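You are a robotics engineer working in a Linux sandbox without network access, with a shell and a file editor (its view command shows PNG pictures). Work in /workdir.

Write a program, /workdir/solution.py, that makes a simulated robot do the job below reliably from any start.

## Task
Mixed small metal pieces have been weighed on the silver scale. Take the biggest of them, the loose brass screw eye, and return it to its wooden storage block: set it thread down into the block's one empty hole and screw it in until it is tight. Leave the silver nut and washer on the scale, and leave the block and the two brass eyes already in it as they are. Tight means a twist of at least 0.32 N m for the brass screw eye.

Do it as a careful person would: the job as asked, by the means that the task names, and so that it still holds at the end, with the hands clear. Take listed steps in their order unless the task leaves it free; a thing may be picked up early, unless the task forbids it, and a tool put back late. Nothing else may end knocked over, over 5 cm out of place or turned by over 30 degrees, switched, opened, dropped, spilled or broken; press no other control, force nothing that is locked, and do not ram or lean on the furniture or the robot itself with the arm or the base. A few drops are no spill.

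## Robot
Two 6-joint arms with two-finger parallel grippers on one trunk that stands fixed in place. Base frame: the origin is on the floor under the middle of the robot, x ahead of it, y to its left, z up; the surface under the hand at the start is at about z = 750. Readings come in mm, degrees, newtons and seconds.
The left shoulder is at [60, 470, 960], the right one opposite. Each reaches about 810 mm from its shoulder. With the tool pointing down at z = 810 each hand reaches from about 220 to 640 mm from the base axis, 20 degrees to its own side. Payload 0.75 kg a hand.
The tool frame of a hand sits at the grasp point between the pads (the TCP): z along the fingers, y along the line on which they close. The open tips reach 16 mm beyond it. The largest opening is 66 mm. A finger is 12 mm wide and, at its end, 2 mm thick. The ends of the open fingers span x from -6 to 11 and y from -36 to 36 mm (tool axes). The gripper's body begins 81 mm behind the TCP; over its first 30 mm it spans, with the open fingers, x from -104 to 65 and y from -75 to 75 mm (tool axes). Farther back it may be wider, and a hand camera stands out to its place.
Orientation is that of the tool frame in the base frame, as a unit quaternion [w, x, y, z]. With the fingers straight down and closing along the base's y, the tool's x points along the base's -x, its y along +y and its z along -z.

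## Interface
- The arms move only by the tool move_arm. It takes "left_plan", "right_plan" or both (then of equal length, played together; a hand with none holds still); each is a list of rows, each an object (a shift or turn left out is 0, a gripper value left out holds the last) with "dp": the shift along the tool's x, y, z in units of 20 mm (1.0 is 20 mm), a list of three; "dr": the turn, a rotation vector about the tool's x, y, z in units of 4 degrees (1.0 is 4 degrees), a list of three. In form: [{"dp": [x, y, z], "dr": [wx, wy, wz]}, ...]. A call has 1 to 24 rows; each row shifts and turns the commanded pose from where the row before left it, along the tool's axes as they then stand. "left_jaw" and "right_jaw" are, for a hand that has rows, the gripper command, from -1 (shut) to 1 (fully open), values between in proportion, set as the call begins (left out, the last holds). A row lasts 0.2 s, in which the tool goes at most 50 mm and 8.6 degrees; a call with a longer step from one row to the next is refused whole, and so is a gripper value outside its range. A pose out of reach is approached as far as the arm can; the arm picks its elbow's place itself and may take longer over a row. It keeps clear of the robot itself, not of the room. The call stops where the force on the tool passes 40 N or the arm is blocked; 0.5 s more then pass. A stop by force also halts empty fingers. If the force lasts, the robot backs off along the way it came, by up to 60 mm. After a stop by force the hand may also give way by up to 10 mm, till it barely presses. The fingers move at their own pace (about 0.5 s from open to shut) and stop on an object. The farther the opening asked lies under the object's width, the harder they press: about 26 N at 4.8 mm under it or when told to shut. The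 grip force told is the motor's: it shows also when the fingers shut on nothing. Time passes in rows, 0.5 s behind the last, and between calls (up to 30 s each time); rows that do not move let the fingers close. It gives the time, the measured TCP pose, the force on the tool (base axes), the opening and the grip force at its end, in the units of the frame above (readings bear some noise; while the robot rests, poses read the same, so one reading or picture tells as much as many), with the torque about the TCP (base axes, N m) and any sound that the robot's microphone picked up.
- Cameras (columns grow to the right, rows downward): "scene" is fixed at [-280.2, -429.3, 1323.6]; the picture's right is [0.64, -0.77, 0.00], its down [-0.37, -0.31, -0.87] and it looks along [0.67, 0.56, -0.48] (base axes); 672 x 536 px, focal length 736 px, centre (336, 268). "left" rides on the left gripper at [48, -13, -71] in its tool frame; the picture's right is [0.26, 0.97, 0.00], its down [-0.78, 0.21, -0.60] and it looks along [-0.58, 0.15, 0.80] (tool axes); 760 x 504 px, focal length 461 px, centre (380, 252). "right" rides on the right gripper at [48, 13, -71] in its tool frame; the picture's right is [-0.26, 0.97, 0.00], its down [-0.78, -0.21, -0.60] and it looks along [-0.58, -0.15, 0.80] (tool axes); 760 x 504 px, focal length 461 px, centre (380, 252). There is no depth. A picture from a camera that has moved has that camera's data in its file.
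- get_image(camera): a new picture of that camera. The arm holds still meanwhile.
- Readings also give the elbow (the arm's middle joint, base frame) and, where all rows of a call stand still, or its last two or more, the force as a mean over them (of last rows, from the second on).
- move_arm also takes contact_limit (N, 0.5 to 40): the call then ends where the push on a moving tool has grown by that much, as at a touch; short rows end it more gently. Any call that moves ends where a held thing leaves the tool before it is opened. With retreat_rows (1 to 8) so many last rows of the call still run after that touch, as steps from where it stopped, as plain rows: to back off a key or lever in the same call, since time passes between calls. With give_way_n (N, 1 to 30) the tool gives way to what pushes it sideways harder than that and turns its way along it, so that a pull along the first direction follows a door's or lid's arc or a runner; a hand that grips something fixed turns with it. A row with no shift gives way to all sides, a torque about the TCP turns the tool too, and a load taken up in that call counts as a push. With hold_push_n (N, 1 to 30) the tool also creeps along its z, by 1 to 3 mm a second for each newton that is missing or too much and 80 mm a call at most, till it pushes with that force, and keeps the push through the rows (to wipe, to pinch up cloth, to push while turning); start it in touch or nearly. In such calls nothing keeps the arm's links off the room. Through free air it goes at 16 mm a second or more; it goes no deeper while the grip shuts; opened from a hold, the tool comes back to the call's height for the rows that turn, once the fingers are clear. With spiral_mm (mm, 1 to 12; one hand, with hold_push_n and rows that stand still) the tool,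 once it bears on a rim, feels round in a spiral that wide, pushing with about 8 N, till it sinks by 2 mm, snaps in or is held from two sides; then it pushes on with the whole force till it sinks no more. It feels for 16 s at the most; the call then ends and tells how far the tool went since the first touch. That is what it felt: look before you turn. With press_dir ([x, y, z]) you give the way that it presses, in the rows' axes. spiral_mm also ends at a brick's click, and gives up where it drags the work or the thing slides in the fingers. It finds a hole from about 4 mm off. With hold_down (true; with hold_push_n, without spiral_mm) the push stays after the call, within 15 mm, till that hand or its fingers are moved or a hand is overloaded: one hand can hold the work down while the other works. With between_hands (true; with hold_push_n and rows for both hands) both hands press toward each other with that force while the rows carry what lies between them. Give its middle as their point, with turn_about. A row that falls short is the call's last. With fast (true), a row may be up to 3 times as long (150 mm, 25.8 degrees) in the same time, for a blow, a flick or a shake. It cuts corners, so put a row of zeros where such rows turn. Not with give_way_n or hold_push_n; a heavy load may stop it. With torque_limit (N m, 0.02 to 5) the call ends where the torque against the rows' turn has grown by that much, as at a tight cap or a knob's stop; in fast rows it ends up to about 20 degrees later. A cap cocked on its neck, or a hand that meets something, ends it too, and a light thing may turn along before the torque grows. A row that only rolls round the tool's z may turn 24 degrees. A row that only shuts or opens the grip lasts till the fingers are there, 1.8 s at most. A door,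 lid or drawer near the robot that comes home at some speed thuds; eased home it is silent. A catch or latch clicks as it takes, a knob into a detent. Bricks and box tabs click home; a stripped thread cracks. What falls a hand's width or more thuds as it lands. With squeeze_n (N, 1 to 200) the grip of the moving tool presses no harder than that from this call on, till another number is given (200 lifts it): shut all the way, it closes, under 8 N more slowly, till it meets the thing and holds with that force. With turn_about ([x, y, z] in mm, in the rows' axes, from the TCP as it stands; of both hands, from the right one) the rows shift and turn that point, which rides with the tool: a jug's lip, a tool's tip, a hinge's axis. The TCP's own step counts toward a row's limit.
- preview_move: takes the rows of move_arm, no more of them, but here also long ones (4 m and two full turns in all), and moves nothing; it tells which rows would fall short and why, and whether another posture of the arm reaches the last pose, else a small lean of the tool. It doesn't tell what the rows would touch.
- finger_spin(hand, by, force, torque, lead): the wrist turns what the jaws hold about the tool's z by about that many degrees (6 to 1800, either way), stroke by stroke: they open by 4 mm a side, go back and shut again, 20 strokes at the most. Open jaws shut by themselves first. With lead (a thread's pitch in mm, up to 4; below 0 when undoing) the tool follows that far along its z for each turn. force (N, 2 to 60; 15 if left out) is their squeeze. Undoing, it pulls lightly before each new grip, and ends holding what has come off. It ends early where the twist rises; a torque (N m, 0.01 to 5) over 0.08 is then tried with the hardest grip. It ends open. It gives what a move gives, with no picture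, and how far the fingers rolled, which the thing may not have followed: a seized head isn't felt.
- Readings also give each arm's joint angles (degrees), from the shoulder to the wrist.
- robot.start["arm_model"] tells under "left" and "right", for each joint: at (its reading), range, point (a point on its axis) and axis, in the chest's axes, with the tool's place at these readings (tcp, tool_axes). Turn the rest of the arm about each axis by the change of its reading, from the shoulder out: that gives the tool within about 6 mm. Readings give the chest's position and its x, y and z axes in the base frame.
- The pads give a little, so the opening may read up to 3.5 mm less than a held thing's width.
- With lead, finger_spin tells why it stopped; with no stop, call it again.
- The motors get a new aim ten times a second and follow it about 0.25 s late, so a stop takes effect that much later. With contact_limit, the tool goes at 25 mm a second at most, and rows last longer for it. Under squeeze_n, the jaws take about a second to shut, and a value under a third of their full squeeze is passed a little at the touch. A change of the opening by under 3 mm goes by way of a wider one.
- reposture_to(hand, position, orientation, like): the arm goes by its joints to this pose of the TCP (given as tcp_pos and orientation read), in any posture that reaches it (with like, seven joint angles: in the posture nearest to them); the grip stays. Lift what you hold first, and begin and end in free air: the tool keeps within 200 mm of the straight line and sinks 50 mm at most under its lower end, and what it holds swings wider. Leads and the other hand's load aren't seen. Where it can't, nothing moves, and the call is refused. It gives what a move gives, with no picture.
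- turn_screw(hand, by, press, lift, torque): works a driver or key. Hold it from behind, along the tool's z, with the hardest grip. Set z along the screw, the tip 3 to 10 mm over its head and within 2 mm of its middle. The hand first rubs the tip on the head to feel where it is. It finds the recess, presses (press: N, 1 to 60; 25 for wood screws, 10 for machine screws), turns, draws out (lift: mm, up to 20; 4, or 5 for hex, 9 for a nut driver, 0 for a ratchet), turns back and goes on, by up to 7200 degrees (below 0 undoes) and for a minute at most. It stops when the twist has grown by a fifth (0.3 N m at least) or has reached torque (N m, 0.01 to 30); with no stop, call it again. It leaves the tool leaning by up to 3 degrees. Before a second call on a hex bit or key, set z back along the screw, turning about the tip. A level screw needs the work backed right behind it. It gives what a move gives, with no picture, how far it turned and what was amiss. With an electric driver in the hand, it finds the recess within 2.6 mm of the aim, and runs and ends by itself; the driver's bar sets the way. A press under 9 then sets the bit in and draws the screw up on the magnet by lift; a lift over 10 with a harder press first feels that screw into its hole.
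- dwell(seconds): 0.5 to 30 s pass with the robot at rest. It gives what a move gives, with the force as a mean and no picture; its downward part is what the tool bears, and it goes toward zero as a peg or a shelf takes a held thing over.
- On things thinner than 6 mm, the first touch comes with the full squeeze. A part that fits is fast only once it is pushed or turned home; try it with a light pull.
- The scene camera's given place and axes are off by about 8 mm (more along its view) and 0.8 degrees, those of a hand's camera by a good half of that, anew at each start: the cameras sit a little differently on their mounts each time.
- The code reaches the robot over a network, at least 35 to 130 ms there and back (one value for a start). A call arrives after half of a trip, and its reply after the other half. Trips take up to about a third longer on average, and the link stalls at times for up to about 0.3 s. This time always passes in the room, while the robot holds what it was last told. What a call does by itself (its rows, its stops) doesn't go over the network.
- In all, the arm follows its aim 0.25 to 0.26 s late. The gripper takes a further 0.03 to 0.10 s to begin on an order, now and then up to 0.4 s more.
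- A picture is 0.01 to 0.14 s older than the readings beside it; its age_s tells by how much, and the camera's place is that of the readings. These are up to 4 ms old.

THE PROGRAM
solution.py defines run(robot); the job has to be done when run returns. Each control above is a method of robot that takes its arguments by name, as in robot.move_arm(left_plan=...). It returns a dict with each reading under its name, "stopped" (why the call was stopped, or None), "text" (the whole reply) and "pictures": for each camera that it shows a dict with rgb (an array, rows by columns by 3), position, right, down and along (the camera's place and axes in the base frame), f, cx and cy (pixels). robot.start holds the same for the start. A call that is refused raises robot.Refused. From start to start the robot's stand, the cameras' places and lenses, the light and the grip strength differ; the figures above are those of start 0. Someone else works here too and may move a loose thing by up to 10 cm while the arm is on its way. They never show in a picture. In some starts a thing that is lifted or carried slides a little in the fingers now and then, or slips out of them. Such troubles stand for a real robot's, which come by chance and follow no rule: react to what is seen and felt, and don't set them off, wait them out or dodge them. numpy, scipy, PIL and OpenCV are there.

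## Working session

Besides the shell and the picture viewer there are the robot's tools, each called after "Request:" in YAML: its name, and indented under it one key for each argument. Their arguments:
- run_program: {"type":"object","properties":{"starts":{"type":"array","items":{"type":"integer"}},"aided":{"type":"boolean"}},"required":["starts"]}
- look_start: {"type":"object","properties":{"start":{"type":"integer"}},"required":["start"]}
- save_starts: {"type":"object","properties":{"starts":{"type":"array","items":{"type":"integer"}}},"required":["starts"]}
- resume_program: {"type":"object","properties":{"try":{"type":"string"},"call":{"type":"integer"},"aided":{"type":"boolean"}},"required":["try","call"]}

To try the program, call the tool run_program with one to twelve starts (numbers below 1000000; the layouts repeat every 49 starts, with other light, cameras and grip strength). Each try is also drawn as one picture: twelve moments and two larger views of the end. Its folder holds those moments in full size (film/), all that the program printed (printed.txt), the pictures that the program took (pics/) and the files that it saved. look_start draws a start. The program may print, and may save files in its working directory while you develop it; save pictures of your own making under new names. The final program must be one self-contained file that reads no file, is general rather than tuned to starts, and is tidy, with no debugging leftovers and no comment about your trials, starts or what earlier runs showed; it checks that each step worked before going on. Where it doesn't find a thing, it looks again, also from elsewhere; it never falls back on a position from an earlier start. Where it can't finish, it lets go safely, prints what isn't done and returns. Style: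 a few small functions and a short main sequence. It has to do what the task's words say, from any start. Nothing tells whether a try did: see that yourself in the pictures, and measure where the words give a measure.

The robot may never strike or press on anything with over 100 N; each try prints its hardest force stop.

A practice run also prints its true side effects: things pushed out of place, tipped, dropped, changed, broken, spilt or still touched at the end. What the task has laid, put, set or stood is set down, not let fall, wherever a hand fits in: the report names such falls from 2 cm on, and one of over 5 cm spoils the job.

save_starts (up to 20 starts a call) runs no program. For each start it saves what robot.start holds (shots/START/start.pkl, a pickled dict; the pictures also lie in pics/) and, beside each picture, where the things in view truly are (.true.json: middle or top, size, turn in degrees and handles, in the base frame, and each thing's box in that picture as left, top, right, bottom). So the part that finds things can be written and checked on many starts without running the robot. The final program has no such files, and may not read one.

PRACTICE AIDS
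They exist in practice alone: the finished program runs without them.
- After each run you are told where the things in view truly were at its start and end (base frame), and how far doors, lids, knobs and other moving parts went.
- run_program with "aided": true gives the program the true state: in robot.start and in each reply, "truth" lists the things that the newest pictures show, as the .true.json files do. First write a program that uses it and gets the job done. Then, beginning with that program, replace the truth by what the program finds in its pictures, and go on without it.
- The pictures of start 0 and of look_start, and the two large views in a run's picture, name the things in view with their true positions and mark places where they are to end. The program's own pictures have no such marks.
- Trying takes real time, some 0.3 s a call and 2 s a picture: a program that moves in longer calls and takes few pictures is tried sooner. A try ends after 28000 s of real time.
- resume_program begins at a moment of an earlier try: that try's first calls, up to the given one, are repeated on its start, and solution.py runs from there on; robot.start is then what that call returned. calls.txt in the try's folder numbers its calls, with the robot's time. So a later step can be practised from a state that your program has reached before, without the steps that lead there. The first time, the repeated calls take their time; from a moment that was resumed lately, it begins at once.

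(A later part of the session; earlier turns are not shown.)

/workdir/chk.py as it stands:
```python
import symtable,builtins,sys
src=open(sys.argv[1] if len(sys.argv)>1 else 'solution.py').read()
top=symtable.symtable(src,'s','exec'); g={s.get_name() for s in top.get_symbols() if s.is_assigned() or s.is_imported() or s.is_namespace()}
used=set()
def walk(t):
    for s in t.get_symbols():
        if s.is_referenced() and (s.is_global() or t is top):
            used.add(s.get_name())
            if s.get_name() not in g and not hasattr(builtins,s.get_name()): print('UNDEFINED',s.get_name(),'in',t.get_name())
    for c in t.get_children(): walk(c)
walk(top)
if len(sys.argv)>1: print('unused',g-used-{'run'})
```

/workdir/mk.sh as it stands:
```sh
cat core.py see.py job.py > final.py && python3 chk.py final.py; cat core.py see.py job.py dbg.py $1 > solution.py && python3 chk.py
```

```bash
cd /workdir && sh mk.sh && wc final.py solution.py && cat final.py
```

```text
unused set()
  851  5286 39009 final.py
  928  5554 42821 solution.py
 1779 10840 81830 total
from itertools import product, repeat

import cv2
import numpy as np
from scipy.ndimage import gaussian_filter1d, map_coordinates
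from scipy.optimize import least_squares
from scipy.spatial.transform import Rotation

X, Y, Z = np.eye(3)
DOWN = np.diag([-1.0, 1.0, -1.0])
JOINTS = [0, 1, 3, 4, 5, 6]
PLAY = np.radians([0.14, 1.1, 0.35, 0.1, 0.1, 0.1])
STIFFNESS = np.array([43, 265, 227, 10.4, 37, 10.4]) * 1000
MOST_SAG, LEAST_WRIST_BEND = np.radians([1.5, 10])
STILL = {'dp': [0, 0, 0]}


class Trouble(Exception):
    """A step did not work."""


def unit(v):
    return np.asarray(v, float) / np.linalg.norm(v)


def turn(vector):
    return Rotation.from_rotvec(vector).as_matrix()


def rot(axis, degrees):
    return turn(unit(axis) * np.radians(degrees))


def rotvec(R):
    return Rotation.from_matrix(R).as_rotvec()


def swing(a, b):
    """The shortest turn from direction a to direction b, as a rotation vector."""
    axis = np.cross(a, b)
    return axis / max(np.linalg.norm(axis), 1e-9) * np.arctan2(np.linalg.norm(axis), np.dot(a, b))


def frame(z, x):
    z = unit(z)
    x = unit(x - z * np.dot(x, z))
    return np.column_stack([x, np.cross(z, x), z])


def rows_between(a, b):
    (p0, R0), (p1, R1) = a, b
    spin = rotvec(R0.T @ R1)
    n = int(max(np.linalg.norm(p1 - p0) / 45, np.degrees(np.linalg.norm(spin)) / 8.4)) + 1
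    return [{'dp': ((R0 @ turn(spin * i / n)).T @ (p1 - p0) / n / 20).tolist(),
             'dr': (np.degrees(spin) / n / 4).tolist()} for i in range(n)]


class Arm:
    """One arm. Its aims lead the soft joints by their play and by the sag that it has seen so far."""

    def __init__(self, robot, side):
        self.robot, self.side = robot, side
        model, chest = robot.start['arm_model'][side], np.array(robot.start['chest position'])
        self.home = np.radians(model['at'])[JOINTS]
        self.limits = np.radians(np.add(model['range'], [1, -1]))[JOINTS]
        self.limits[4, 0] = LEAST_WRIST_BEND
        self.pivots, self.axes = np.array(model['point'])[JOINTS] + chest, np.array(model['axis'])[JOINTS]
        self.tool = model['tcp'] + chest, Rotation.from_matrix(np.transpose(model['tool_axes'])).as_matrix()
        self.sag, self.slack, self.lean = np.zeros(6), PLAY, np.eye(3)
        self.read(robot.start)
        self.aim, self.goal, self.press = (self.p, self.R), self.q, 0.0

    def forward(self, q):
        R, t, pivots, axes = np.eye(3), np.zeros(3), [], []
        for pivot, axis, step in zip(self.pivots, self.axes, turn(self.axes * (q - self.home)[:, None])):
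            pivots.append(R @ pivot + t)
            axes.append(R @ axis)
            t, R = t + R @ (pivot - step @ pivot), R @ step
        p = R @ self.tool[0] + t
        return p, R @ self.tool[1], np.vstack([np.cross(axes, p - np.array(pivots)).T, 200 * np.transpose(axes)])

    def inverse(self, p, R, q):
        """Joint angles near q for a pose, or None."""
        for _ in range(40):
            p0, R0, J = self.forward(q)
            miss = np.r_[p - p0, 200 * rotvec(R @ R0.T)]
            if np.linalg.norm(miss) < 0.01:
                return q
            step = np.linalg.solve(J.T @ J + 4 * np.eye(6), J.T @ miss)
            q = q + step * min(1, 0.3 / np.abs(step).max())
        return None

    def read(self, reply):
        self.reply, get = reply, lambda name: np.array(reply[f'{self.side}_{name}'], float)
        self.p, self.told = get('tcp_pos'), Rotation.from_quat(np.roll(get('orientation'), -1)).as_matrix()
        angles = np.radians(get('joint angles'))[JOINTS]
        self.q = self.inverse(self.p, self.told, angles)
        if self.q is None:
            self.q = angles
        self.force, self.torque, self.width = get('wrist_force'), get('wrist_torque'), float(get('gripper_width'))

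    @property
    def R(self):
        return self.lean @ self.told

    def route(self, q, p, R, step=30.0):
        """Joint angles along a straight way from q to a pose, rolling the way that the wrist can; None if out of reach."""
        (p0, R0, _), R = self.forward(q), self.lean.T @ R
        bend = swing(R0[:, 2], R[:, 2])
        roll = rotvec((turn(bend) @ R0).T @ R)[2]
        low, high = np.minimum(self.limits[:, 0], q - 0.01), np.maximum(self.limits[:, 1], q + 0.01)
        for roll in (roll, roll - 2 * np.pi * np.sign(roll)):
            n = int(max(np.linalg.norm(p - p0) / step, np.degrees(np.hypot(np.linalg.norm(bend), roll)) / 7.6)) + 1
            path = [q]
            for k in np.arange(1, n + 1) / n:
                near = self.inverse(p0 + (p - p0) * k, turn(bend * k) @ R0 @ turn(Z * roll * k), path[-1])
                if near is None or np.any(near < low) or np.any(near > high):
                    break
                path.append(near)
            else:
                return path[1:]
        return None

    def play(self, rows, **options):
        for i in range(0, len(rows), 24):
            try:
                reply = self.robot.move_arm(**{self.side + '_plan': rows[i:i + 24]}, **options)
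            except self.robot.Refused as refusal:
                reply = {**self.reply, 'stopped': str(refusal)}
            self.read(reply)
            if reply['stopped']:
                self.halt(reply['stopped'])

    def halt(self, reason):
        self.aim, self.goal, self.press = self.forward(self.q + self.sag)[:2], self.q, 0.0
        raise Trouble(reason)

    def jaws(self, opening):
        self.play([STILL] * 3, **{self.side + '_jaw': opening / 33 - 1})

    def move(self, *poses, step=30.0, touching=False, press=0.0):
        """Moves through the poses. In touch it goes on from the last goal, and may press down with that force."""
        path = [self.goal if touching else self.q]
        for p, R in poses:
            way = self.route(path[-1], p, R, step)
            if way is None:
                raise Trouble(f'the {self.side} hand cannot reach {np.round(p)}')
            path += way
        path, self.goal = np.array(path), path[-1]
        ways = np.sign(np.diff(path, axis=0)) * (np.ptp(path, axis=0) > np.radians(0.06))
        loads = np.linspace(self.press, press, len(path))[:, None] * self.forward(self.goal)[2][2] / STIFFNESS
        rows, self.press = [], press
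        for q in path + self.sag + np.vstack([ways[0], ways]) * self.slack - loads:
            aim = self.forward(q)[:2]
            rows += rows_between(self.aim, aim)
            self.aim = aim
        self.play(rows + [STILL])
        if np.linalg.norm(self.p - p) > 40:
            self.halt(f'the {self.side} hand fell short of {np.round(p)}')
        if not touching:
            miss = np.clip(self.goal - self.q, -0.03, 0.03)
            self.sag = np.clip(self.sag + 0.5 * miss, -MOST_SAG, MOST_SAG)
            self.slack = np.clip(self.slack + 0.2 * miss * ways[-1], 0.3 * PLAY, 2 * PLAY)

    def go(self, p, R, within=1.0, step=30.0):
        for _ in range(4):
            self.move((p, R), step=step)
            if max(np.linalg.norm(self.p - p), 100 * np.linalg.norm(rotvec(self.R @ R.T))) < within:
                break

    def rest(self, press):
        """Takes the lead off the joints, so that the hand stays where it has got to."""
        self.goal = self.q
        self.move((self.p, self.R), touching=True, press=press)

    def rise(self, z):
        if self.p[2] < z - 5:
            self.move((np.r_[self.p[:2], z], self.R))


# ---------------------------------------------------------------- seeing

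# Three edges of an open finger near its end (tool axes).
FINGER = np.array([[[13.75, 47.01, -10.0], [8.31, 36.43, 16.0]],
                   [[7.3, 33.36, 17.18], [-2.0, 33.16, 16.86]],
                   [[-2.0, 33.35, 16.0], [-14.99, 36.94, -20.0]]])
# An eye has its origin in the middle of the ring, y through the ring and z toward the tip.
WIRE, RING, FORK, TIP, PITCH, SEATED = 3.0, 13.0, 22.7, 69.0, 3.4, 35.0
# The block has its origin at the empty hole, x toward the two eyes and z up.
BLOCK_TOP, BLOCK_HEIGHT, HOLE, STANDING = np.array([[-40, -35], [160, -35], [160, 35], [-40, 35]]), 45.0, 2.3, (60, 120)


def eye_balls():
    """The eye as a chain of balls: x, y, z and radius."""
    arc = [(RING * np.sin(a), 0, RING * np.cos(a), WIRE) for a in np.radians(np.arange(55, 306, 5))]
    legs = [np.linspace(end, (0, 0, FORK, WIRE), 15)[1:] for end in (arc[0], arc[-1])]
    return np.vstack([arc, *legs, [(0, 0, z, min(WIRE, 0.33 * (TIP - z))) for z in np.arange(FORK + 1, TIP, 1.2)]])


EYE = eye_balls()
STANDING_EYES = np.vstack([EYE[EYE[:, 2] < 32][:, [1, 0, 2, 3]] * [1, 1, -1, 1] + [x, 0, SEATED, 0] for x in STANDING])


def sample(image, uv):
    return map_coordinates(image, [uv[..., 1] - 0.5, uv[..., 0] - 0.5], order=1, mode='nearest')


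def disc(radius):
    return cv2.getStructuringElement(cv2.MORPH_ELLIPSE, (2 * int(radius) + 1,) * 2)


def close(image):
    return cv2.morphologyEx(image, cv2.MORPH_CLOSE, disc(3))


class View:
    """A picture together with the pose of its camera."""

    def __init__(self, picture, p, R):
        self.rgb, self.f, self.centre, self.p, self.R = picture['rgb'], picture['f'], [picture['cx'], picture['cy']], p, R
        self.log = np.log(cv2.GaussianBlur(self.rgb.astype(np.float32), (0, 0), 0.8) + 8)
        self.light = self.log[..., :2].mean(2)
        self.yellow = self.light - self.log[..., 2]
        self.yellow -= np.median(self.yellow[300:][self.light[300:] <= np.percentile(self.light[300:], 30)])
        slope = np.sqrt(sum(cv2.Sobel(self.log, cv2.CV_32F, d, 1 - d) ** 2 for d in (0, 1)).mean(2)) / 8
        rough = cv2.dilate(cv2.erode(close(slope), disc(3)), disc(2))
        self.brass = np.clip(rough / 0.04 - 0.3, 0, 1) * np.clip(close(self.yellow) / 0.25 - 1, 0, 1)

    def project(self, points, p=None, R=None):
        c = (points - (self.p if p is None else p)) @ (self.R if R is None else R)
        return self.centre + self.f * c[..., :2] / np.maximum(c[..., 2:], 1.0)

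    def sees(self, uv):
        return np.all((uv > 4) & (uv < np.array(self.rgb.shape[1::-1]) - 4), axis=-1)

    def flatten(self, feature, p, u, v, reach, size=1.0):
        """The feature on the plane through p along u (columns) and v (rows), in cells of that size."""
        g = np.arange(-reach + size / 2, reach, size)
        uv = (self.project(p + g[None, :, None] * u + g[:, None, None] * v) - 0.5).astype(np.float32)
        return cv2.remap(feature, uv[..., 0], uv[..., 1], cv2.INTER_LINEAR), g


def fit_mount(picture, p0, R0):
    """The camera's pose in tool axes, from the outline of the open fingers, and how far the outline is missed."""
    view = View(picture, p0, R0)
    value = picture['rgb'].max(2).astype(np.float32)
    level = np.log(cv2.GaussianBlur(value, (0, 0), 1.5) + 10)
    shifts = np.stack(np.meshgrid(*[np.arange(-70, 71, 2)] * 2), -1).reshape(-1, 1, 2)
    s, found = np.arange(-8, 8.1, 0.25), []
    for sign in (-1, 1):
        edges = FINGER * [1, sign, 1]
        ends = view.project(edges)
        uv = np.linspace(ends[:, 0], ends[:, 1], 20)[3:-3].reshape(-1, 2)
        normal = np.tile([unit((b - a)[::-1] * [-sign, sign]) for a, b in ends], (14, 1))
        contrast = sample(level, uv + 4 * normal + shifts) - sample(level, uv - 4 * normal + shifts)
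        uv = uv + shifts[np.clip(contrast, -1, 0.8).mean(1).argmax()]
        rise = gaussian_filter1d(sample(value, uv[:, None] + normal[:, None] * s[:, None]), 4, order=1)
        found.append((np.tile(edges, (14, 1, 1)), uv + normal * s[rise.argmax(1), None]))
    edges, uv = (np.concatenate(part) for part in zip(*found))

    def misses(x):
        a, b = view.project(edges, p0 + x[:3], turn(np.radians(x[3:])) @ R0).transpose(1, 0, 2)
        across = (b - a)[:, ::-1] * [1, -1] / np.linalg.norm(b - a, axis=1)[:, None]
        return np.r_[((uv - a) * across).sum(1), x[:3] / 6, x[3:] / 0.4]

    fit = least_squares(misses, np.zeros(6), loss='soft_l1', f_scale=0.7)
    return p0 + fit.x[:3], turn(np.radians(fit.x[3:])) @ R0, np.percentile(np.abs(fit.fun[:-6]), 85)


def covered(points, balls, camera, margin):
    """Which points the balls hide, or stand behind, as seen from the camera."""
    rays, to_balls = points - camera, balls[:, :3] - camera
    along = rays @ to_balls.T / np.linalg.norm(rays, axis=1)[:, None]
    return np.any((to_balls ** 2).sum(1) - along ** 2 < np.maximum(balls[:, 3] + margin, 0) ** 2, axis=1)


def silhouette(balls, camera):
    """Points and outward normals of the outline of a chain of balls."""
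    rays = balls[:, :3] - camera
    rays /= np.linalg.norm(rays, axis=1)[:, None]
    u = np.cross(rays, frame(rays.mean(0), np.array([0.3, 0.5, 0.8]))[:, 0])
    u /= np.linalg.norm(u, axis=1)[:, None]
    normals = np.vstack([u * np.cos(a) + np.cross(rays, u) * np.sin(a) for a in np.radians(np.arange(0, 360, 12))])
    points = np.tile(balls[:, :3], (30, 1)) + normals * np.tile(balls[:, 3:], (30, 1))
    keep = np.flatnonzero(~covered(points, balls, camera, -0.05))
    keep = keep[np.unique(np.round(points[keep] / 1.5), axis=0, return_index=True)[1]]
    return points[keep], normals[keep]


def find_edges(view, feature, points, normals, span, width=1):
    """Looks along each normal for the place where the feature falls; gives it, the normal in the picture and the fall."""
    uv = view.project(points)
    normal = view.project(points + 0.1 * normals) - uv
    normal /= np.linalg.norm(normal, axis=1)[:, None]
    s = np.arange(-span - 3, span + 3.1, 0.25)
    line = uv[:, None] + normal[:, None] * s[:, None]
    profile = np.mean([sample(feature, line + k * normal[:, None, ::-1] * [1, -1]) for k in np.linspace(-width, width, 3)], 0)
    fall = -16 * gaussian_filter1d(profile, 4, order=1, mode='nearest')
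    best = (fall * np.exp(-0.5 * (s / span) ** 2) * (np.abs(s) <= span)).argmax(1)
    uv = uv + normal * s[best, None]
    return uv, normal, fall[np.arange(len(best)), best] * view.sees(uv)


def fit_pose(view, edges_of, pose, sigma, spans):
    """Fits a thing's pose to its edges; sigma tells how far the pose may be off, along and about its own axes.
    Gives the pose, and for each edge point how well it is met."""
    p0, R0 = pose
    moved = lambda x: (p0 + R0 @ x[:3], R0 @ turn(np.radians(x[3:6])))
    x = np.zeros(7)
    for span in spans:
        points, uv, normal, weight, swells = edges_of(*moved(x), span)

        def misses(x):
            p, R = moved(x)
            return ((view.project(p + points @ R.T) - uv) * normal).sum(1) + x[6] * swells

        def costs(x):
            miss = misses(x)
            return np.r_[weight * miss / (1 + (miss / (0.3 * span)) ** 2) ** 0.4, 2 * x / np.r_[sigma, 0.3]]

        x = least_squares(costs, x, max_nfev=12).x
    return moved(x), np.minimum(weight, 1) * (np.abs(misses(x)) < 1.5), points


def fit_eye(view, pose, sigma, upto=TIP, spans=(10, 6, 4, 3)):
    """The eye's pose and the share of its outline that is seen there."""
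< truncated lines 332-512 >
...that it is aimed at."""
    hand.rise(TRAVEL)
    for x, y, distance in ((330, 150, 360), (330, 20, 300), (330, 290, 300), (250, 150, 260), (420, 150, 260)):
        point = x * X + y * hand.outward + TABLE * Z
        yield hand.look_at(point, distance), point


def find_eye(hand):
    """The pose of the loose eye if it lies on this hand's side. A doubtful find gets a closer look."""
    for view, point in scan(hand):
        for height in (10, BLOCK_HEIGHT):
            eye, share = search_eye(view, (point + height * Z, frame(X, Y)), 200)
            if 0.5 < share < 0.7:
                eye, share = search_eye(hand.look_at(eye[0], 230), (eye[0], frame(X, Y)), 90)
            if share > 0.62:
                return eye
    return None


def neck_grip(hand, eye):
    """The hand's pose with its fingertips on the ground on both sides of the lying eye's neck; None if out of reach."""
    for askew in (0, 12, -12):
        G = frame(-Z, -eye[1][:, 2]) @ rot(Z, askew)
        p = eye[0] + NECK * eye[1][:, 2] - 2.5 * G[:, 0] + (FINGERTIP - WIRE) * Z
        if hand.route(hand.q, p, G) and hand.route(hand.q, p + 90 * Z + 55 * G[:, 0], G):
            return p, G
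    return None


def pick(hand, eye):
    """Takes the lying eye by its neck, closing in look by look."""
    grip = neck_grip(hand, eye)
    for up, back, reach in ((90, 55, 110), (45, 45, 40), (20, 27, 15)):
        hand.go(grip[0] + up * Z + back * grip[1][:, 0], grip[1], 3)
        eye, share = search_eye(hand.look(), (eye[0], frame(eye[1][:, 2] * [1, 1, 0], eye[1][:, 0] * [1, 1, 0])), reach)
        grip = neck_grip(hand, eye)
        if share < 0.62 or grip is None:
            raise Trouble('the loose eye is not where it was seen')
    p, G = grip
    hand.jaws(20)
    hand.go(p + 7 * Z, G)
    hand.move((p - 3 * Z, G), step=4, touching=True)
    hand.rest(press=2)
    hand.jaws(0)
    hand.move((hand.p + 40 * Z, G), step=12)
    if not hand.holds():
        raise Trouble('the fingers missed the eye')


def put_down(hand, block, slant=0):
    """Lays the eye on the table beside the block, where both hands reach. An eye that hangs down needs a slant to swing flat."""
    spot, R = np.array([310, np.clip(block[0][1] + 115, -50, 50), TABLE]), DOWN @ rot(Y, -slant)
    way = [spot + height * Z + (height - 50) * np.sin(np.radians(slant)) * X for height in range(100, 10, -6)]
    hand.rise(TRAVEL)
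    hand.move((np.r_[way[0][:2], TRAVEL], R))
    hand.go(way[0], R, 2)
    for p in way[1:]:
        hand.move((p, R), step=6, touching=True)
        if hand.p[2] > p[2] + 8:
            break
    hand.let_go(Z)


def hand_over(giver, taker):
    """The giver shows the ring, sloping up toward the taker, who pinches it flat from behind."""
    along, across = unit(giver.outward - Z - 0.43 * X), unit(giver.outward + Z)
    eye = 350 * X + 60 * giver.outward + (TABLE + 115) * Z, frame(along, np.cross(across, along))
    G = frame(-across, -along)
    giver.rise(eye[0][2] + 20)
    giver.go(eye[0] + NECK * along - 2.5 * G[:, 0] + (FINGERTIP - WIRE) * across, G, 3)
    taker.move((eye[0] - 110 * along + 30 * across, frame(along, across)))
    for back, up in ((45, 15), (25, 0)):
        along, across = eye[1][:, 2], eye[1][:, 1] * np.sign(eye[1][2, 1])
        taker.go(eye[0] - back * along + up * across, frame(along, across), 2)
        eye, share = search_eye(taker.look(), eye, 25, range(-16, 17, 4), upto=28)
        if share < 0.7:
            raise Trouble('the ring is not seen in the other hand')
    p, R = eye
    G = frame(R[:, 2], -R[:, 0] * np.sign(R[0, 0])) @ rot(Y, -6)
    taker.move((p - 45 * G[:, 2], taker.R), (p - 45 * G[:, 2], G))
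    taker.go(p - 22 * G[:, 2], G, 2)
    taker.jaws(30)
    taker.go(p, G, step=10)
    taker.jaws(0)
    if not taker.holds():
        raise Trouble('the ring was missed at the hand-over')
    giver.let_go(Z + 0.4 * giver.outward)
    giver.park()


def fetch(left, right):
    """Brings the loose eye into the right hand by way of the left. From beyond the left's reach it is first laid nearer."""
    right.park()
    for hand in (left, right, left):
        eye = find_eye(hand)
        if eye and neck_grip(hand, eye):
            pick(hand, eye)
            if hand is left:
                return hand_over(left, right)
            put_down(right, right.block)
        hand.park()
    raise Trouble('the loose eye is not found within reach')


def find_block(hand):
    """Finds the block anew, ending with a close look, and levels the hand by its top."""
    hand.rise(TRAVEL)
    hint, views = hand.block, scan(hand)
    for _ in range(12):
        if hint is None:
            view, point = next(views, (None, None))
            if view is None:
                break
            guess, score = search_block(view, point + BLOCK_HEIGHT * Z, 250, hand.block)
            hint = guess if score > 0.55 else None
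            continue
        hand.go(hint[0] + hint[1] @ [20, 0, 0] - 15 * X + 155 * Z, DOWN, 4)
        view = hand.look()
        guess, score = search_block(view, hint[0], 160, hint)
        if score > 0.45:
            block, (rim, rings, hole) = fit_block(view, guess, (15, 15, 15, 5, 5, 5), (20, 12, 8, 5, 3, 3))
            if rim > 60 and rings > 120:
                level = turn(swing(block[1][:, 2], Z))
                hand.lean, hand.block = level @ hand.lean, (hand.p + level @ (block[0] - hand.p), level @ block[1])
                hand.origin = hand.origin or hand.block
                return
        hint = guess if score > 0.55 and np.linalg.norm(guess[0] - hint[0]) > 20 else None
    raise Trouble('the block is not found')


def rolled(degrees):
    """The hand upright, that far into a stroke."""
    return DOWN @ rot(Z, degrees - 105)


def track_block(hand, view, eye, shift=0, tilt=0.3):
    """Follows the block from its last pose, seen past the eye with that pose. Tells whether the hole shows."""
    balls = np.c_[eye[0] + EYE[:, :3] @ eye[1].T, EYE[:, 3]]
    guess = hand.block[0] + shift, frame(Z, hand.block[1][:, 0])
    block, (rim, rings, hole) = fit_block(view, guess, (6, 6, 4, tilt, tilt, 4), (24, 12, 8, 5, 3, 3), balls)
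    if rim + rings / 3 + hole < 30:
        raise Trouble('the block is not where it was seen')
    hand.block = block
    return hole >= 10


def line_up(hand):
    """Holds the eye upright with its tip close beside the hole. Gives the eye's pose in tool axes."""
    hand.go(hand.block[0] + (TIP + 35) * Z + rolled(0) @ [-10, 8, 0], rolled(0), 3)
    for leeway in range(6):
        view = hand.look()
        eye, score = search_held_eye(view, hand.p, hand.R)
        if score < 0.35 or not hand.holds():
            raise Trouble('the tip is not seen beyond the fingers')
        hole_shows = track_block(hand, view, eye)
        held = (eye[0] - hand.p) @ hand.R, hand.R.T @ eye[1]
        R, tip = turn(swing(rolled(0) @ held[1][:, 2], -Z)) @ rolled(0), held[0] + TIP * held[1][:, 2]
        p = hand.block[0] - R @ (tip + 15 * unit(tip - hand.mount[0]) - 9 * Y)
        upright = -eye[1][2, 2] > np.cos(np.radians(3 + 0.6 * leeway))
        if hole_shows and upright and np.linalg.norm(p - hand.p) < 5 + 0.6 * leeway:
            return held
        hand.go(p, R, 1.5, step=10)
    raise Trouble('the tip does not settle over the hole')


def touch_down(hand, hole, tip):
    """Moves the tip along the camera's line of sight until it stands on the hole. Gives the tip as felt, in tool axes."""
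    R, aside = hand.R, np.zeros(3)
    sight = R @ unit(tip - hand.mount[0])
    hand.go(hole - R @ tip - 12 * sight, R, 0.7, step=4)
    for depth in np.arange(-9, 12, 2.0):
        p, before = hole - R @ tip + depth * sight, hand.p
        hand.move((p - aside, R), step=2, touching=True)
        reached = p + sight * (hand.p[2] - p[2]) / sight[2]
        if hand.p[2] - p[2] > 2.2 and before[2] - hand.p[2] < 0.5:
            break
        aside += 0.7 * (hand.p - reached)
    return R.T @ (hole - reached), R


def start_thread(hand):
    """Sets the tip on the hole and gives half a turn. Halfway, a light pull must take the block along."""
    held = line_up(hand)
    hole, hand.origin = hand.block[0], hand.block
    tip, R = touch_down(hand, hole, held[0] + TIP * held[1][:, 2])

    def poses(angles, lift):
        return [(hole - rot(-Z, a) @ R @ tip + (lift - PITCH * a / 360) * Z, rot(-Z, a) @ R) for a in angles]

    try:
        hand.move(*poses(range(0, 91, 15), -2.5), touching=True)
        (p, halfway), = poses([90], 0)
        places = []
        for pull in ([0, 0, 0], [3, 5, 6]):
            before = hand.p
            hand.move((p + pull, halfway), step=3, touching=True)
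            eye = hand.p + hand.R @ held[0], hand.R @ held[1]
            track_block(hand, hand.look(), eye, len(places) * (hand.p - before), 1.0)
            places.append(hand.block[0] - hand.p)
        if np.linalg.norm(places[1] - places[0]) > 3.5:
            raise Trouble('the thread did not take')
        hand.move(*poses([90], 0), step=3, touching=True)
        hand.move(*poses(range(90, 181, 15), 0), touching=True)
    except Trouble:
        hand.move(*poses(range(90, -61, -15), 1), touching=True)
        raise
    finally:
        hand.block = hole, hand.block[1]
    return inspect(hand, TIP - PITCH / 2), 0


def inspect(hand, height):
    """Lets go of the ring after a stroke and looks at its face. Gives its height, as counted or as seen if that is less."""
    hand.jaws(46)
    p = hand.block[0] + height * Z
    hand.move((p, rolled(180)), (p + rolled(90) @ [10, 0, -25], rolled(90)))
    view = hand.look()
    track_block(hand, view, (p, rolled(180)))
    hole = hand.block[0]
    eye, share = fit_eye(view, (hole + height * Z, rolled(180)), (2, 2, 3, 0.5, 0.5, 5), upto=30)
    if share < 0.5 or eye[0][2] - hole[2] > height + 3:
        raise Trouble('the eye is not seen going into the hole')
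    return min(height, eye[0][2] - hole[2] + 1.5)


def grip_ring(hand, p, roll):
    if hand.width > 50:
        hand.jaws(36)
    hand.move((np.r_[p[:2], hand.p[2] - 10], rolled(roll)))
    hand.go(p, rolled(roll), 0.8, step=10)
    hand.jaws(0)
    if not hand.holds():
        raise Trouble('the fingers missed the ring')


def tighten(hand, start):
    """A stroke with the fingertips pressing the loose block down. Gives the twist beyond their drag if the eye seats."""
    p, press = hand.block[0] + FINGERTIP * Z, 14.0
    grip_ring(hand, p + 3 * Z, start)
    hand.move((p, rolled(start)), step=1, touching=True, press=press)
    press += np.clip(32 - hand.force[2], 0, 16)
    hand.move((p - Z, rolled(start)), touching=True, press=press)
    roll, twists, twist = start, [], 0
    while (roll < 180 or twists) and len(twists) < 9 and twist < 1.45 * TIGHT:
        roll += 3 if twists else 5
        hand.move((p - Z, rolled(roll)), touching=True, press=press)
        rise = hand.torque[2] - max(np.median(hand.drags), 0.2)
        twists = twists + [rise] if rise > (0.12 if twists else 0.24) else []
        twist = max(twist, sum(twists[-3:]) / 3) if twists else 0
        if not twists and roll > start + 24:
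            hand.drags.append(hand.torque[2])
    hand.move((p + Z, rolled(roll - 8 * bool(twists))), step=1, touching=True)
    return twist


def screw_in(hand, height, roll):
    """Turns the standing eye in, half turn by half turn, until it is tight. Ends with open fingers."""
    try:
        for _ in range(26):
            p, advance = hand.block[0] + height * Z, PITCH * (180 - roll) / 360
            if height - advance > SEATED + PITCH / 4:
                grip_ring(hand, p, roll)
                way = np.r_[np.clip((hand.origin[0] - p)[:2] / 2, -2.5, 2.5), -advance]
                hand.move(*[(p + k * way, rolled(roll + k * (180 - roll))) for k in (0.5, 1)], touching=True)
            elif twist := tighten(hand, roll):
                if twist > 1.15 * TIGHT:
                    return twist
                break
            height, roll = inspect(hand, max(height - advance, SEATED)), 0
        raise Trouble('the eye is not tight yet')
    finally:
        hand.let_go()


def survey(hand):
    """Looks at the block from above. Gives the height and roll of an eye that stands in the hole, or None."""
    find_block(hand)
    view, hole = hand.look(), hand.block[0]
    brass = lambda p, R: sample(view.brass, view.project(p + EYE[EYE[:, 2] < 30, :3] @ R.T)).mean()
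    guesses = [(hole + height * Z, rolled(roll)) for height in np.arange(SEATED, TIP, 2) for roll in range(-90, 90, 6)]
    (p, R), share = fit_eye(view, max(guesses, key=lambda pose: brass(*pose)), (1, 1, 3, 0.5, 0.5, 5), upto=30)
    return (p[2] - hole[2] - 1, np.degrees(rotvec(rolled(0).T @ R)[2])) if share > 0.6 else None


def straighten(hand):
    """Surveys the block, and turns it back by the seated eye if that has taken it along. Gives what the survey gives."""
    for _ in range(3):
        ring = survey(hand)
        if ring is None or ring[0] > SEATED + 2:
            break
        turned = np.degrees(swing(hand.block[1][:, 0], hand.origin[1][:, 0])[2])
        if abs(turned) < 15:
            break
        p, roll = hand.block[0] + SEATED * Z, ring[1] % 180
        try:
            grip_ring(hand, p, roll)
            hand.move((p + Z, rolled(roll - turned)), touching=True)
        finally:
            hand.let_go()
    return ring


def regroup(left, right, keep=False):
    """Brings the hands clear and lays down what they hold. The right hand may keep an eye that it alone holds."""
    for hand in (left, right):
        hand.play([STILL] * 2)
    if left.holds() or not right.holds():
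        right.let_go()
        right.park()
    for hand in (left, right):
        if hand is right and hand.holds() and keep:
            return
        if hand.holds():
            put_down(hand, right.block, slant=35 if hand is right else 0)
        hand.let_go()
        hand.park()


def run(robot):
    left, right = Hand(robot, 'left'), Hand(robot, 'right')
    fetched = 0
    for attempt in range(ATTEMPTS):
        try:
            regroup(left, right, keep=attempt < fetched + 3)
            ring = None if right.holds() else straighten(right)
            if ring is None:
                if not right.holds():
                    fetched = attempt
                    fetch(left, right)
                find_block(right)
                ring = start_thread(right)
            twist = screw_in(right, *ring)
            ring = straighten(right)
            if ring is None or ring[0] > SEATED + 2:
                raise Trouble('the eye is not seen seated')
            print(f'The eye is screwed in with about {twist:.2f} N m.')
            break
        except Trouble as trouble:
            print(f'Attempt {attempt + 1} broke off: {trouble}.')
    else:
        print('Not done: the eye is not screwed tight into the block.')
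    try:
        regroup(left, right)
    except Trouble as trouble:
        print(f'Not done: the hands are not clear, since {trouble}.')
```

```bash
cd /workdir && sed -n 330,514p final.py
```

```text
        uv, normal, fall = find_edges(view, view.yellow + 0.4 * view.brass, p + points @ R.T, normals @ R.T, span)
        return points, uv, normal, np.clip(fall / 0.2 - 0.2, 0, 1), 1.0

    pose, met, _ = fit_pose(view, edges_of, pose, sigma, spans)
    return pose, met.mean()


def eye_pattern(degrees, upto):
    """The eye from above in cells of 1 mm, turned by that much: plus on the wire and minus beside it."""
    wire, beside = np.zeros((2, 400, 400), np.float32)
    for x, _, z, r in EYE[EYE[:, 2] < upto]:
        at = np.round(200 + 4 * rot(Z, degrees)[:2, :2] @ [z - (upto - 16) / 2, x]).astype(int).tolist()
        cv2.circle(wire, at, int(4 * r), 1, -1)
        cv2.circle(beside, at, int(4 * r) + 22, 1, -1)
    beside -= wire
    return 16 * cv2.resize(wire / wire.sum() - beside / beside.sum(), (100, 100), interpolation=cv2.INTER_AREA)


def search_eye(view, pose, reach, angles=range(0, 360, 8), upto=TIP):
    """Looks for the eye in the plane of a ring with that pose. Gives the best pose and the share of its outline seen."""
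    middle, R = (upto - 16) / 2, pose[1]
    p = pose[0] + middle * R[:, 2]
    flat, _ = view.flatten(view.brass, p, R[:, 2], R[:, 0], reach + 50)
    scores = np.array([cv2.matchTemplate(flat, eye_pattern(a, upto), cv2.TM_CCORR) for a in angles])
    best, fits = scores.max(0), []
    for _ in range(3):
        column, row = cv2.minMaxLoc(best)[3]
        cv2.circle(best, (column, row), 20, -1, -1)
        turned = R @ rot(Y, angles[scores[:, row, column].argmax()])
        guess = p + (column - reach) * R[:, 2] + (row - reach) * R[:, 0] - middle * turned[:, 2], turned
        fits.append(fit_eye(view, guess, (8, 8, 8, 5, 8, 5), upto))
        if fits[-1][1] > 0.8:
            break
    return max(fits, key=lambda fit: fit[1])


def search_held_eye(view, p, R):
    """Looks for the eye between the pads of a hand with that pose, where it may have slid and swung:
    first for the ring, then for the shank. Gives its pose and the weaker of the two scores."""
    def fall(feature, points, normals):
        inside, outside = (sample(feature, view.project(points + k * normals)) for k in (-0.7, 0.7))
        return (inside - outside).mean(-1)

    camera = (view.p - p) @ R
    points, normals = silhouette(EYE, camera)
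    ring = (points[:, 2] < 12) & (normals[:, 1] * np.sign(camera[1]) < 0.6)
    places = p + np.mgrid[-2:2.1, -1:1.1:0.5, -7:16].reshape(3, -1).T @ R.T
    rings = fall(view.brass + np.clip(view.yellow, 0, 1.3), places[:, None] + points[ring] @ R.T, normals[ring] @ R.T) / 2
    p, found = places[rings.argmax()], []
    for angle in np.arange(-9, 42, 0.7):
        points, normals = silhouette(EYE[EYE[:, 2] > 45], (view.p - p) @ R @ rot(Y, angle))
        end = (normals[:, 0] > 0.6) & (points[:, 2] > 54)
        for askew in np.arange(-5, 5.1, 0.4):
            turned = R @ rot(X, askew) @ rot(Y, angle)
            parts = [fall(view.brass, p + points[part] @ turned.T, normals[part] @ turned.T) for part in (end, points[:, 2] > 48)]
            found.append((np.mean(parts), turned))
    shank, R = max(found, key=lambda item: item[0])
    return (p, R), min(rings.max(), shank)


def block_rim():
    """Points along the rim of the block's top, and normals that point inward."""
    corners = np.c_[BLOCK_TOP, np.zeros(4)]
    sides = [np.linspace(a, b, int(np.linalg.norm(b - a) / 2.5))[2:-2] for a, b in zip(corners, np.roll(corners, -1, 0))]
    return np.vstack(sides), np.vstack([np.tile(np.cross(Z, unit(side[-1] - side[0])), (len(side), 1)) for side in sides])


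def fit_block(view, pose, sigma, spans, held=None):
    """The block's pose from its rim, its two eyes and the hole; and the share of each that is seen."""
    ring = np.array([rot(Z, a)[:, 0] for a in range(0, 360, 15)])
    fingers = ((view.yellow < 0.35) & (view.light < 4.4)).astype(np.uint8)
    clear = 1 - cv2.dilate(cv2.morphologyEx(fingers, cv2.MORPH_OPEN, disc(13)), disc(10))
    parts = []

    def edges_of(p, R, span):
        camera = (view.p - p) @ R
        parts.clear()
        for (points, normals), feature, full, most, width, swells in (
                (block_rim(), view.yellow - 0.5 * view.light, 0.08, 1, 3, 0),
                (silhouette(STANDING_EYES, camera), view.yellow, 0.4, 0.5, 1, 1),
                ((HOLE * ring, ring), -view.light, 0.25, 2, 0, 0)):
            world = p + points @ R.T
            uv = view.project(world)
            shown = view.sees(uv) & (sample(clear, uv) > 0.5)
            if held is not None:
                shown &= ~covered(world, held, view.p, 1.2)
            if not swells:
                shown &= ~covered(points, STANDING_EYES, camera, 2.0)
            uv, normal, fall = find_edges(view, feature, world[shown], normals[shown] @ R.T, span, width)
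            weight = np.clip(fall / full - 0.2, 0, most)
            parts.append((points[shown], uv, normal, weight, np.full(len(uv), swells)))
        return [np.concatenate(part) for part in zip(*parts)]

    pose, met, _ = fit_pose(view, edges_of, pose, sigma, spans)
    return pose, [(part > 0.3).sum() for part in np.split(met, np.cumsum([len(part[0]) for part in parts])[:-1])]


def search_block(view, p, reach, known=None):
    """Looks for two brass rings in a row beside a dark spot, or beside where the hole is known to be.
    Gives a rough pose and a score."""
    flat, g = view.flatten(view.light, p, X, Y, reach, 0.5)
    around = cv2.erode(cv2.GaussianBlur(flat, (0, 0), 1), disc(10) - np.pad(disc(7), 3))
    spots = cv2.GaussianBlur(around - cv2.GaussianBlur(flat, (0, 0), 1.7), (0, 0), 1)
    shifts = np.mgrid[-18:19:6, -18:19:6, 0:1].reshape(3, -1).T
    holes = [(known[0] + shift, 0.1 + 0.006 * np.linalg.norm(shift)) for shift in shifts] if known else [(p, 1)]
    for _ in range(6):
        _, depth, _, (column, row) = cv2.minMaxLoc(spots)
        cv2.circle(spots, (column, row), 20, -1, -1)
        if depth > 0.2:
            holes.append((p + [g[column], g[row], 0], 0))
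    holes, doubts = (np.array(part) for part in zip(*holes))
    brass, found = cv2.GaussianBlur(view.brass, (0, 0), 4), []
    for angle, stretch in product(range(0, 360, 2), (0.92, 1.0, 1.08)):
        R = rot(Z, angle)
        uv = view.project(holes[:, None] + STANDING_EYES[:, :3] * [stretch, 1, 1] @ R.T)
        found += zip(np.sqrt(sample(brass, uv) * view.sees(uv) + 1e-6).mean(1) - doubts, holes, repeat(R))
    score, *pose = max(found, key=lambda item: item[0])
    return pose, score


# ---------------------------------------------------------------- doing

TABLE, FINGERTIP, NECK = 750.0, 17.0, 35.0
TRAVEL, ATTEMPTS = TABLE + 185, 12
GLANCE = DOWN @ rot(Y, 24)
# Torques in N m: the twist that counts as tight, and what pressed fingertips roughly drag on the block.
TIGHT, DRAG = 0.32, 0.36


class Hand(Arm):
    """An arm with its camera, whose mount is taken from the picture that shows the open fingers best.
    It keeps the block's pose as last seen and as it was before the work, and the drags that it has felt."""

    def __init__(self, robot, side):
        super().__init__(robot, side)
        self.outward, self.mount = (Y if side == 'left' else -Y), (None, None, np.inf)
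        self.block, self.origin, self.drags = None, None, [DRAG] * 3
        self.calibrate(robot.start['pictures'][side])

    def calibrate(self, picture):
        axes = Rotation.from_matrix(np.column_stack([picture[k] for k in ('right', 'down', 'along')])).as_matrix()
        mount = fit_mount(picture, (picture['position'] - self.p) @ self.told, self.told.T @ axes)
        self.mount = min(self.mount, mount, key=lambda item: item[2])

    def look(self):
        picture = self.robot.get_image(camera=self.side)['pictures'][self.side]
        if self.width > 65 and self.mount[2] > 0.35:
            self.calibrate(picture)
        return View(picture, self.p + self.R @ self.mount[0], self.R @ self.mount[1])

    def look_at(self, point, distance):
        """Looks down at a point through the part of the picture that the fingers leave free."""
        for R in (GLANCE, rot(Z, 90 * self.outward[1]) @ GLANCE):
            p = point - R @ (self.mount[0] + self.mount[1] @ unit([0, -0.27, 1]) * distance)
            if self.route(self.q, p, R):
                self.go(p, R, 6)
                break
        return self.look()

    def holds(self):
        return 1.3 < self.width < 9

    def let_go(self, way=None):
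        """Opens a little, draws back that way or along the fingers, and opens fully."""
        if self.width < 60:
            self.jaws(max(self.width, 33))
            try:
                self.move((self.p + 55 * unit(-self.R[:, 2] if way is None else way), self.R), step=15)
            finally:
                self.jaws(66)

    def park(self):
        self.rise(TRAVEL)
        self.move((330 * X + 290 * self.outward + (TRAVEL + 40) * Z, DOWN))


def scan(hand):
    """Views of the hand's side of the table, each with the point that it is aimed at."""
    hand.rise(TRAVEL)
    for x, y, distance in ((330, 150, 360), (330, 20, 300), (330, 290, 300), (250, 150, 260), (420, 150, 260)):
        point = x * X + y * hand.outward + TABLE * Z
        yield hand.look_at(point, distance), point


def find_eye(hand):
```

```bash
cd /workdir && cat dbg.py && cat mk.sh && ls
```

```text
import pickle, time
np.set_printoptions(linewidth=220, suppress=True, precision=1)
_print=print; _out=open('dbg.txt','w'); N=[0]; TR=[None]; PR=[]; VERB=[0]
def flush():
    if PR: _print('   pressed',' '.join(PR),file=_out,flush=True); PR.clear()
def print(*a): say('|',*a)
def say(*a): flush(); _print(*a,file=_out,flush=True)
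def short(r):
    return ' '.join(f"{'B' if 'block' in t['name'] else 'E'}{[int(c) for c in t['centre']]}y{t.get('yaw')}t{t.get('tilt')}".replace(' ','') for t in r.get('truth') or [] if 'block' in t['name'] or ('brass' in t['name'] and not OTHER(t,r)))
def OTHER(t,r):
    b=[x for x in r['truth'] if 'block' in x['name']]
    if not b: return abs(t['centre'][2]-804)<1 and t['tilt']==0
    a=np.radians(b[0]['yaw']); d=np.array(t['centre'][:2])-b[0]['centre'][:2]; u=np.array([np.cos(a),np.sin(a)])
    return abs(t['centre'][2]-805)<4 and min(np.linalg.norm(d),np.linalg.norm(d-60*u))<6
class Spy:
    def __init__(s,robot): s.r=robot; s.start=robot.start; s.Refused=robot.Refused
    def get_image(s,**k):
        r=s.r.get_image(**k); s.pic=r['pictures'][k['camera']]; TR[0]=r.get('truth'); s.t=short(r); return r
    def move_arm(s,**k):
        try: r=s.r.move_arm(**k)
        except s.Refused as e: say('REFUSED',e); raise
        s.last=r
        if r['stopped']: say('STOPPED',r['stopped'],r['text'][:200].replace('\n',' '))
        snd=[l for l in r['text'].split('\n') if 'ound' in l or 'heard' in l]
        if snd: say('SOUND',snd)
        return r
_look=Hand.look
def look(self):
    v=_look(self); N[0]+=1
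    pickle.dump(dict(pic=self.robot.pic,p=self.p,told=self.told,lean=self.lean,width=self.width,truth=TR[0],side=self.side,mount=self.mount,block=self.block),open(f'v{N[0]}.pkl','wb'))
    say(f'v{N[0]}',self.side[0],self.p.round(),'w',self.width,'m',round(self.mount[2],2),self.robot.t)
    return v
Hand.look=look
def show(x):
    if isinstance(x,(tuple,list)) and len(x)==2 and np.shape(x[1])==(3,3): return f'[{x[0]} z{np.round(100*x[1][:,2]).astype(int)} x{np.round(100*x[1][:,0]).astype(int)}]'
    if isinstance(x,(tuple,list)): return '('+', '.join(show(i) for i in x)+')'
    if isinstance(x,(float,np.floating)): return f'{x:.2f}'
    return str(x)
def spy(name,enter=False):
    f=globals()[name]
    def g(*a,**k):
        if enter: say('>>',name)
        r=f(*a,**k)
        if r is not None or name=='survey': say('   ',name,show(r))
        return r
    globals()[name]=g
for n in ('search_eye','search_held_eye','search_block','fit_block','inspect','survey','tighten'): spy(n)
for n in ('pick','put_down','hand_over','start_thread','regroup'): spy(n,True)
_fit_eye=fit_eye
def fit_eye(view,pose,sigma,upto=TIP,spans=(10,6,4,3)):
    r=_fit_eye(view,pose,sigma,upto,spans)
    if upto==30: say('    ring',show(r))
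    return r
_move=Arm.move
def move(self,*poses,**k):
    try: _move(self,*poses,**k)
    finally:
        p,R=poses[-1]
        if k.get('press',0)>5:
            if len(PR)<2: PR.append(f"[P{k['press']:.0f} F{self.force[2]:.0f} dz{self.p[2]-p[2]:.1f} q{np.degrees(self.q[5]):.0f} w{self.width}]")
            else: PR.append(f"{100*self.torque[2]:.0f}"+(f"/F{self.force[2]:.0f}w{self.width}" if self.torque[2]>0.6 or len(PR)%12==0 else ''))
        elif k.get('touching') or VERB[0]: say('     ',self.side[0],'T' if k.get('touching') else 'm',np.round(p,1),'err',self.p-p,np.degrees(rotvec(self.R@R.T)).round(1),'F',self.force.round(),'tz',self.torque[2],'w',self.width,'q6',round(np.degrees(self.q[5])))
Arm.move=move
_jaws=Arm.jaws
def jaws(self,o):
    try: _jaws(self,o)
    finally:
        if o==0: say('      shut',self.side[0],self.width,self.p,self.force)
Arm.jaws=jaws
_run=run
def run(robot):
    try: _run(Spy(robot))
    except Exception:
        import traceback; say('CRASH',traceback.format_exc())
    flush()
cat core.py see.py job.py > final.py && python3 chk.py final.py; cat core.py see.py job.py dbg.py $1 > solution.py && python3 chk.py
a1.py
a10.py
a2.py
a3.py
a4.py
a5.py
a6.py
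a7.py
a8.py
a9.py
an12.py
anlog.py
base.py
chk.py
core.py
dbg.py
exp13.py
exp14.py
exp15.py
exp16.py
exp17.py
exp18.py
exp19.py
exp20.py
final.py
fing.pkl
fing.py
job.py
job_old.py
kin.py
last.sh
ld.py
lg.py
mk.sh
mont.py
old
pics
pk.py
pre.py
reach.py
rect.py
res.py
res2.py
runs
see.py
see_old.py
shots
sm.sh
sm2.sh
solution.py
start0
t1.py
t2.py
t3.py
t4.py
t5.py
t6.py
t7.py
tab.py
v
vis.py
```

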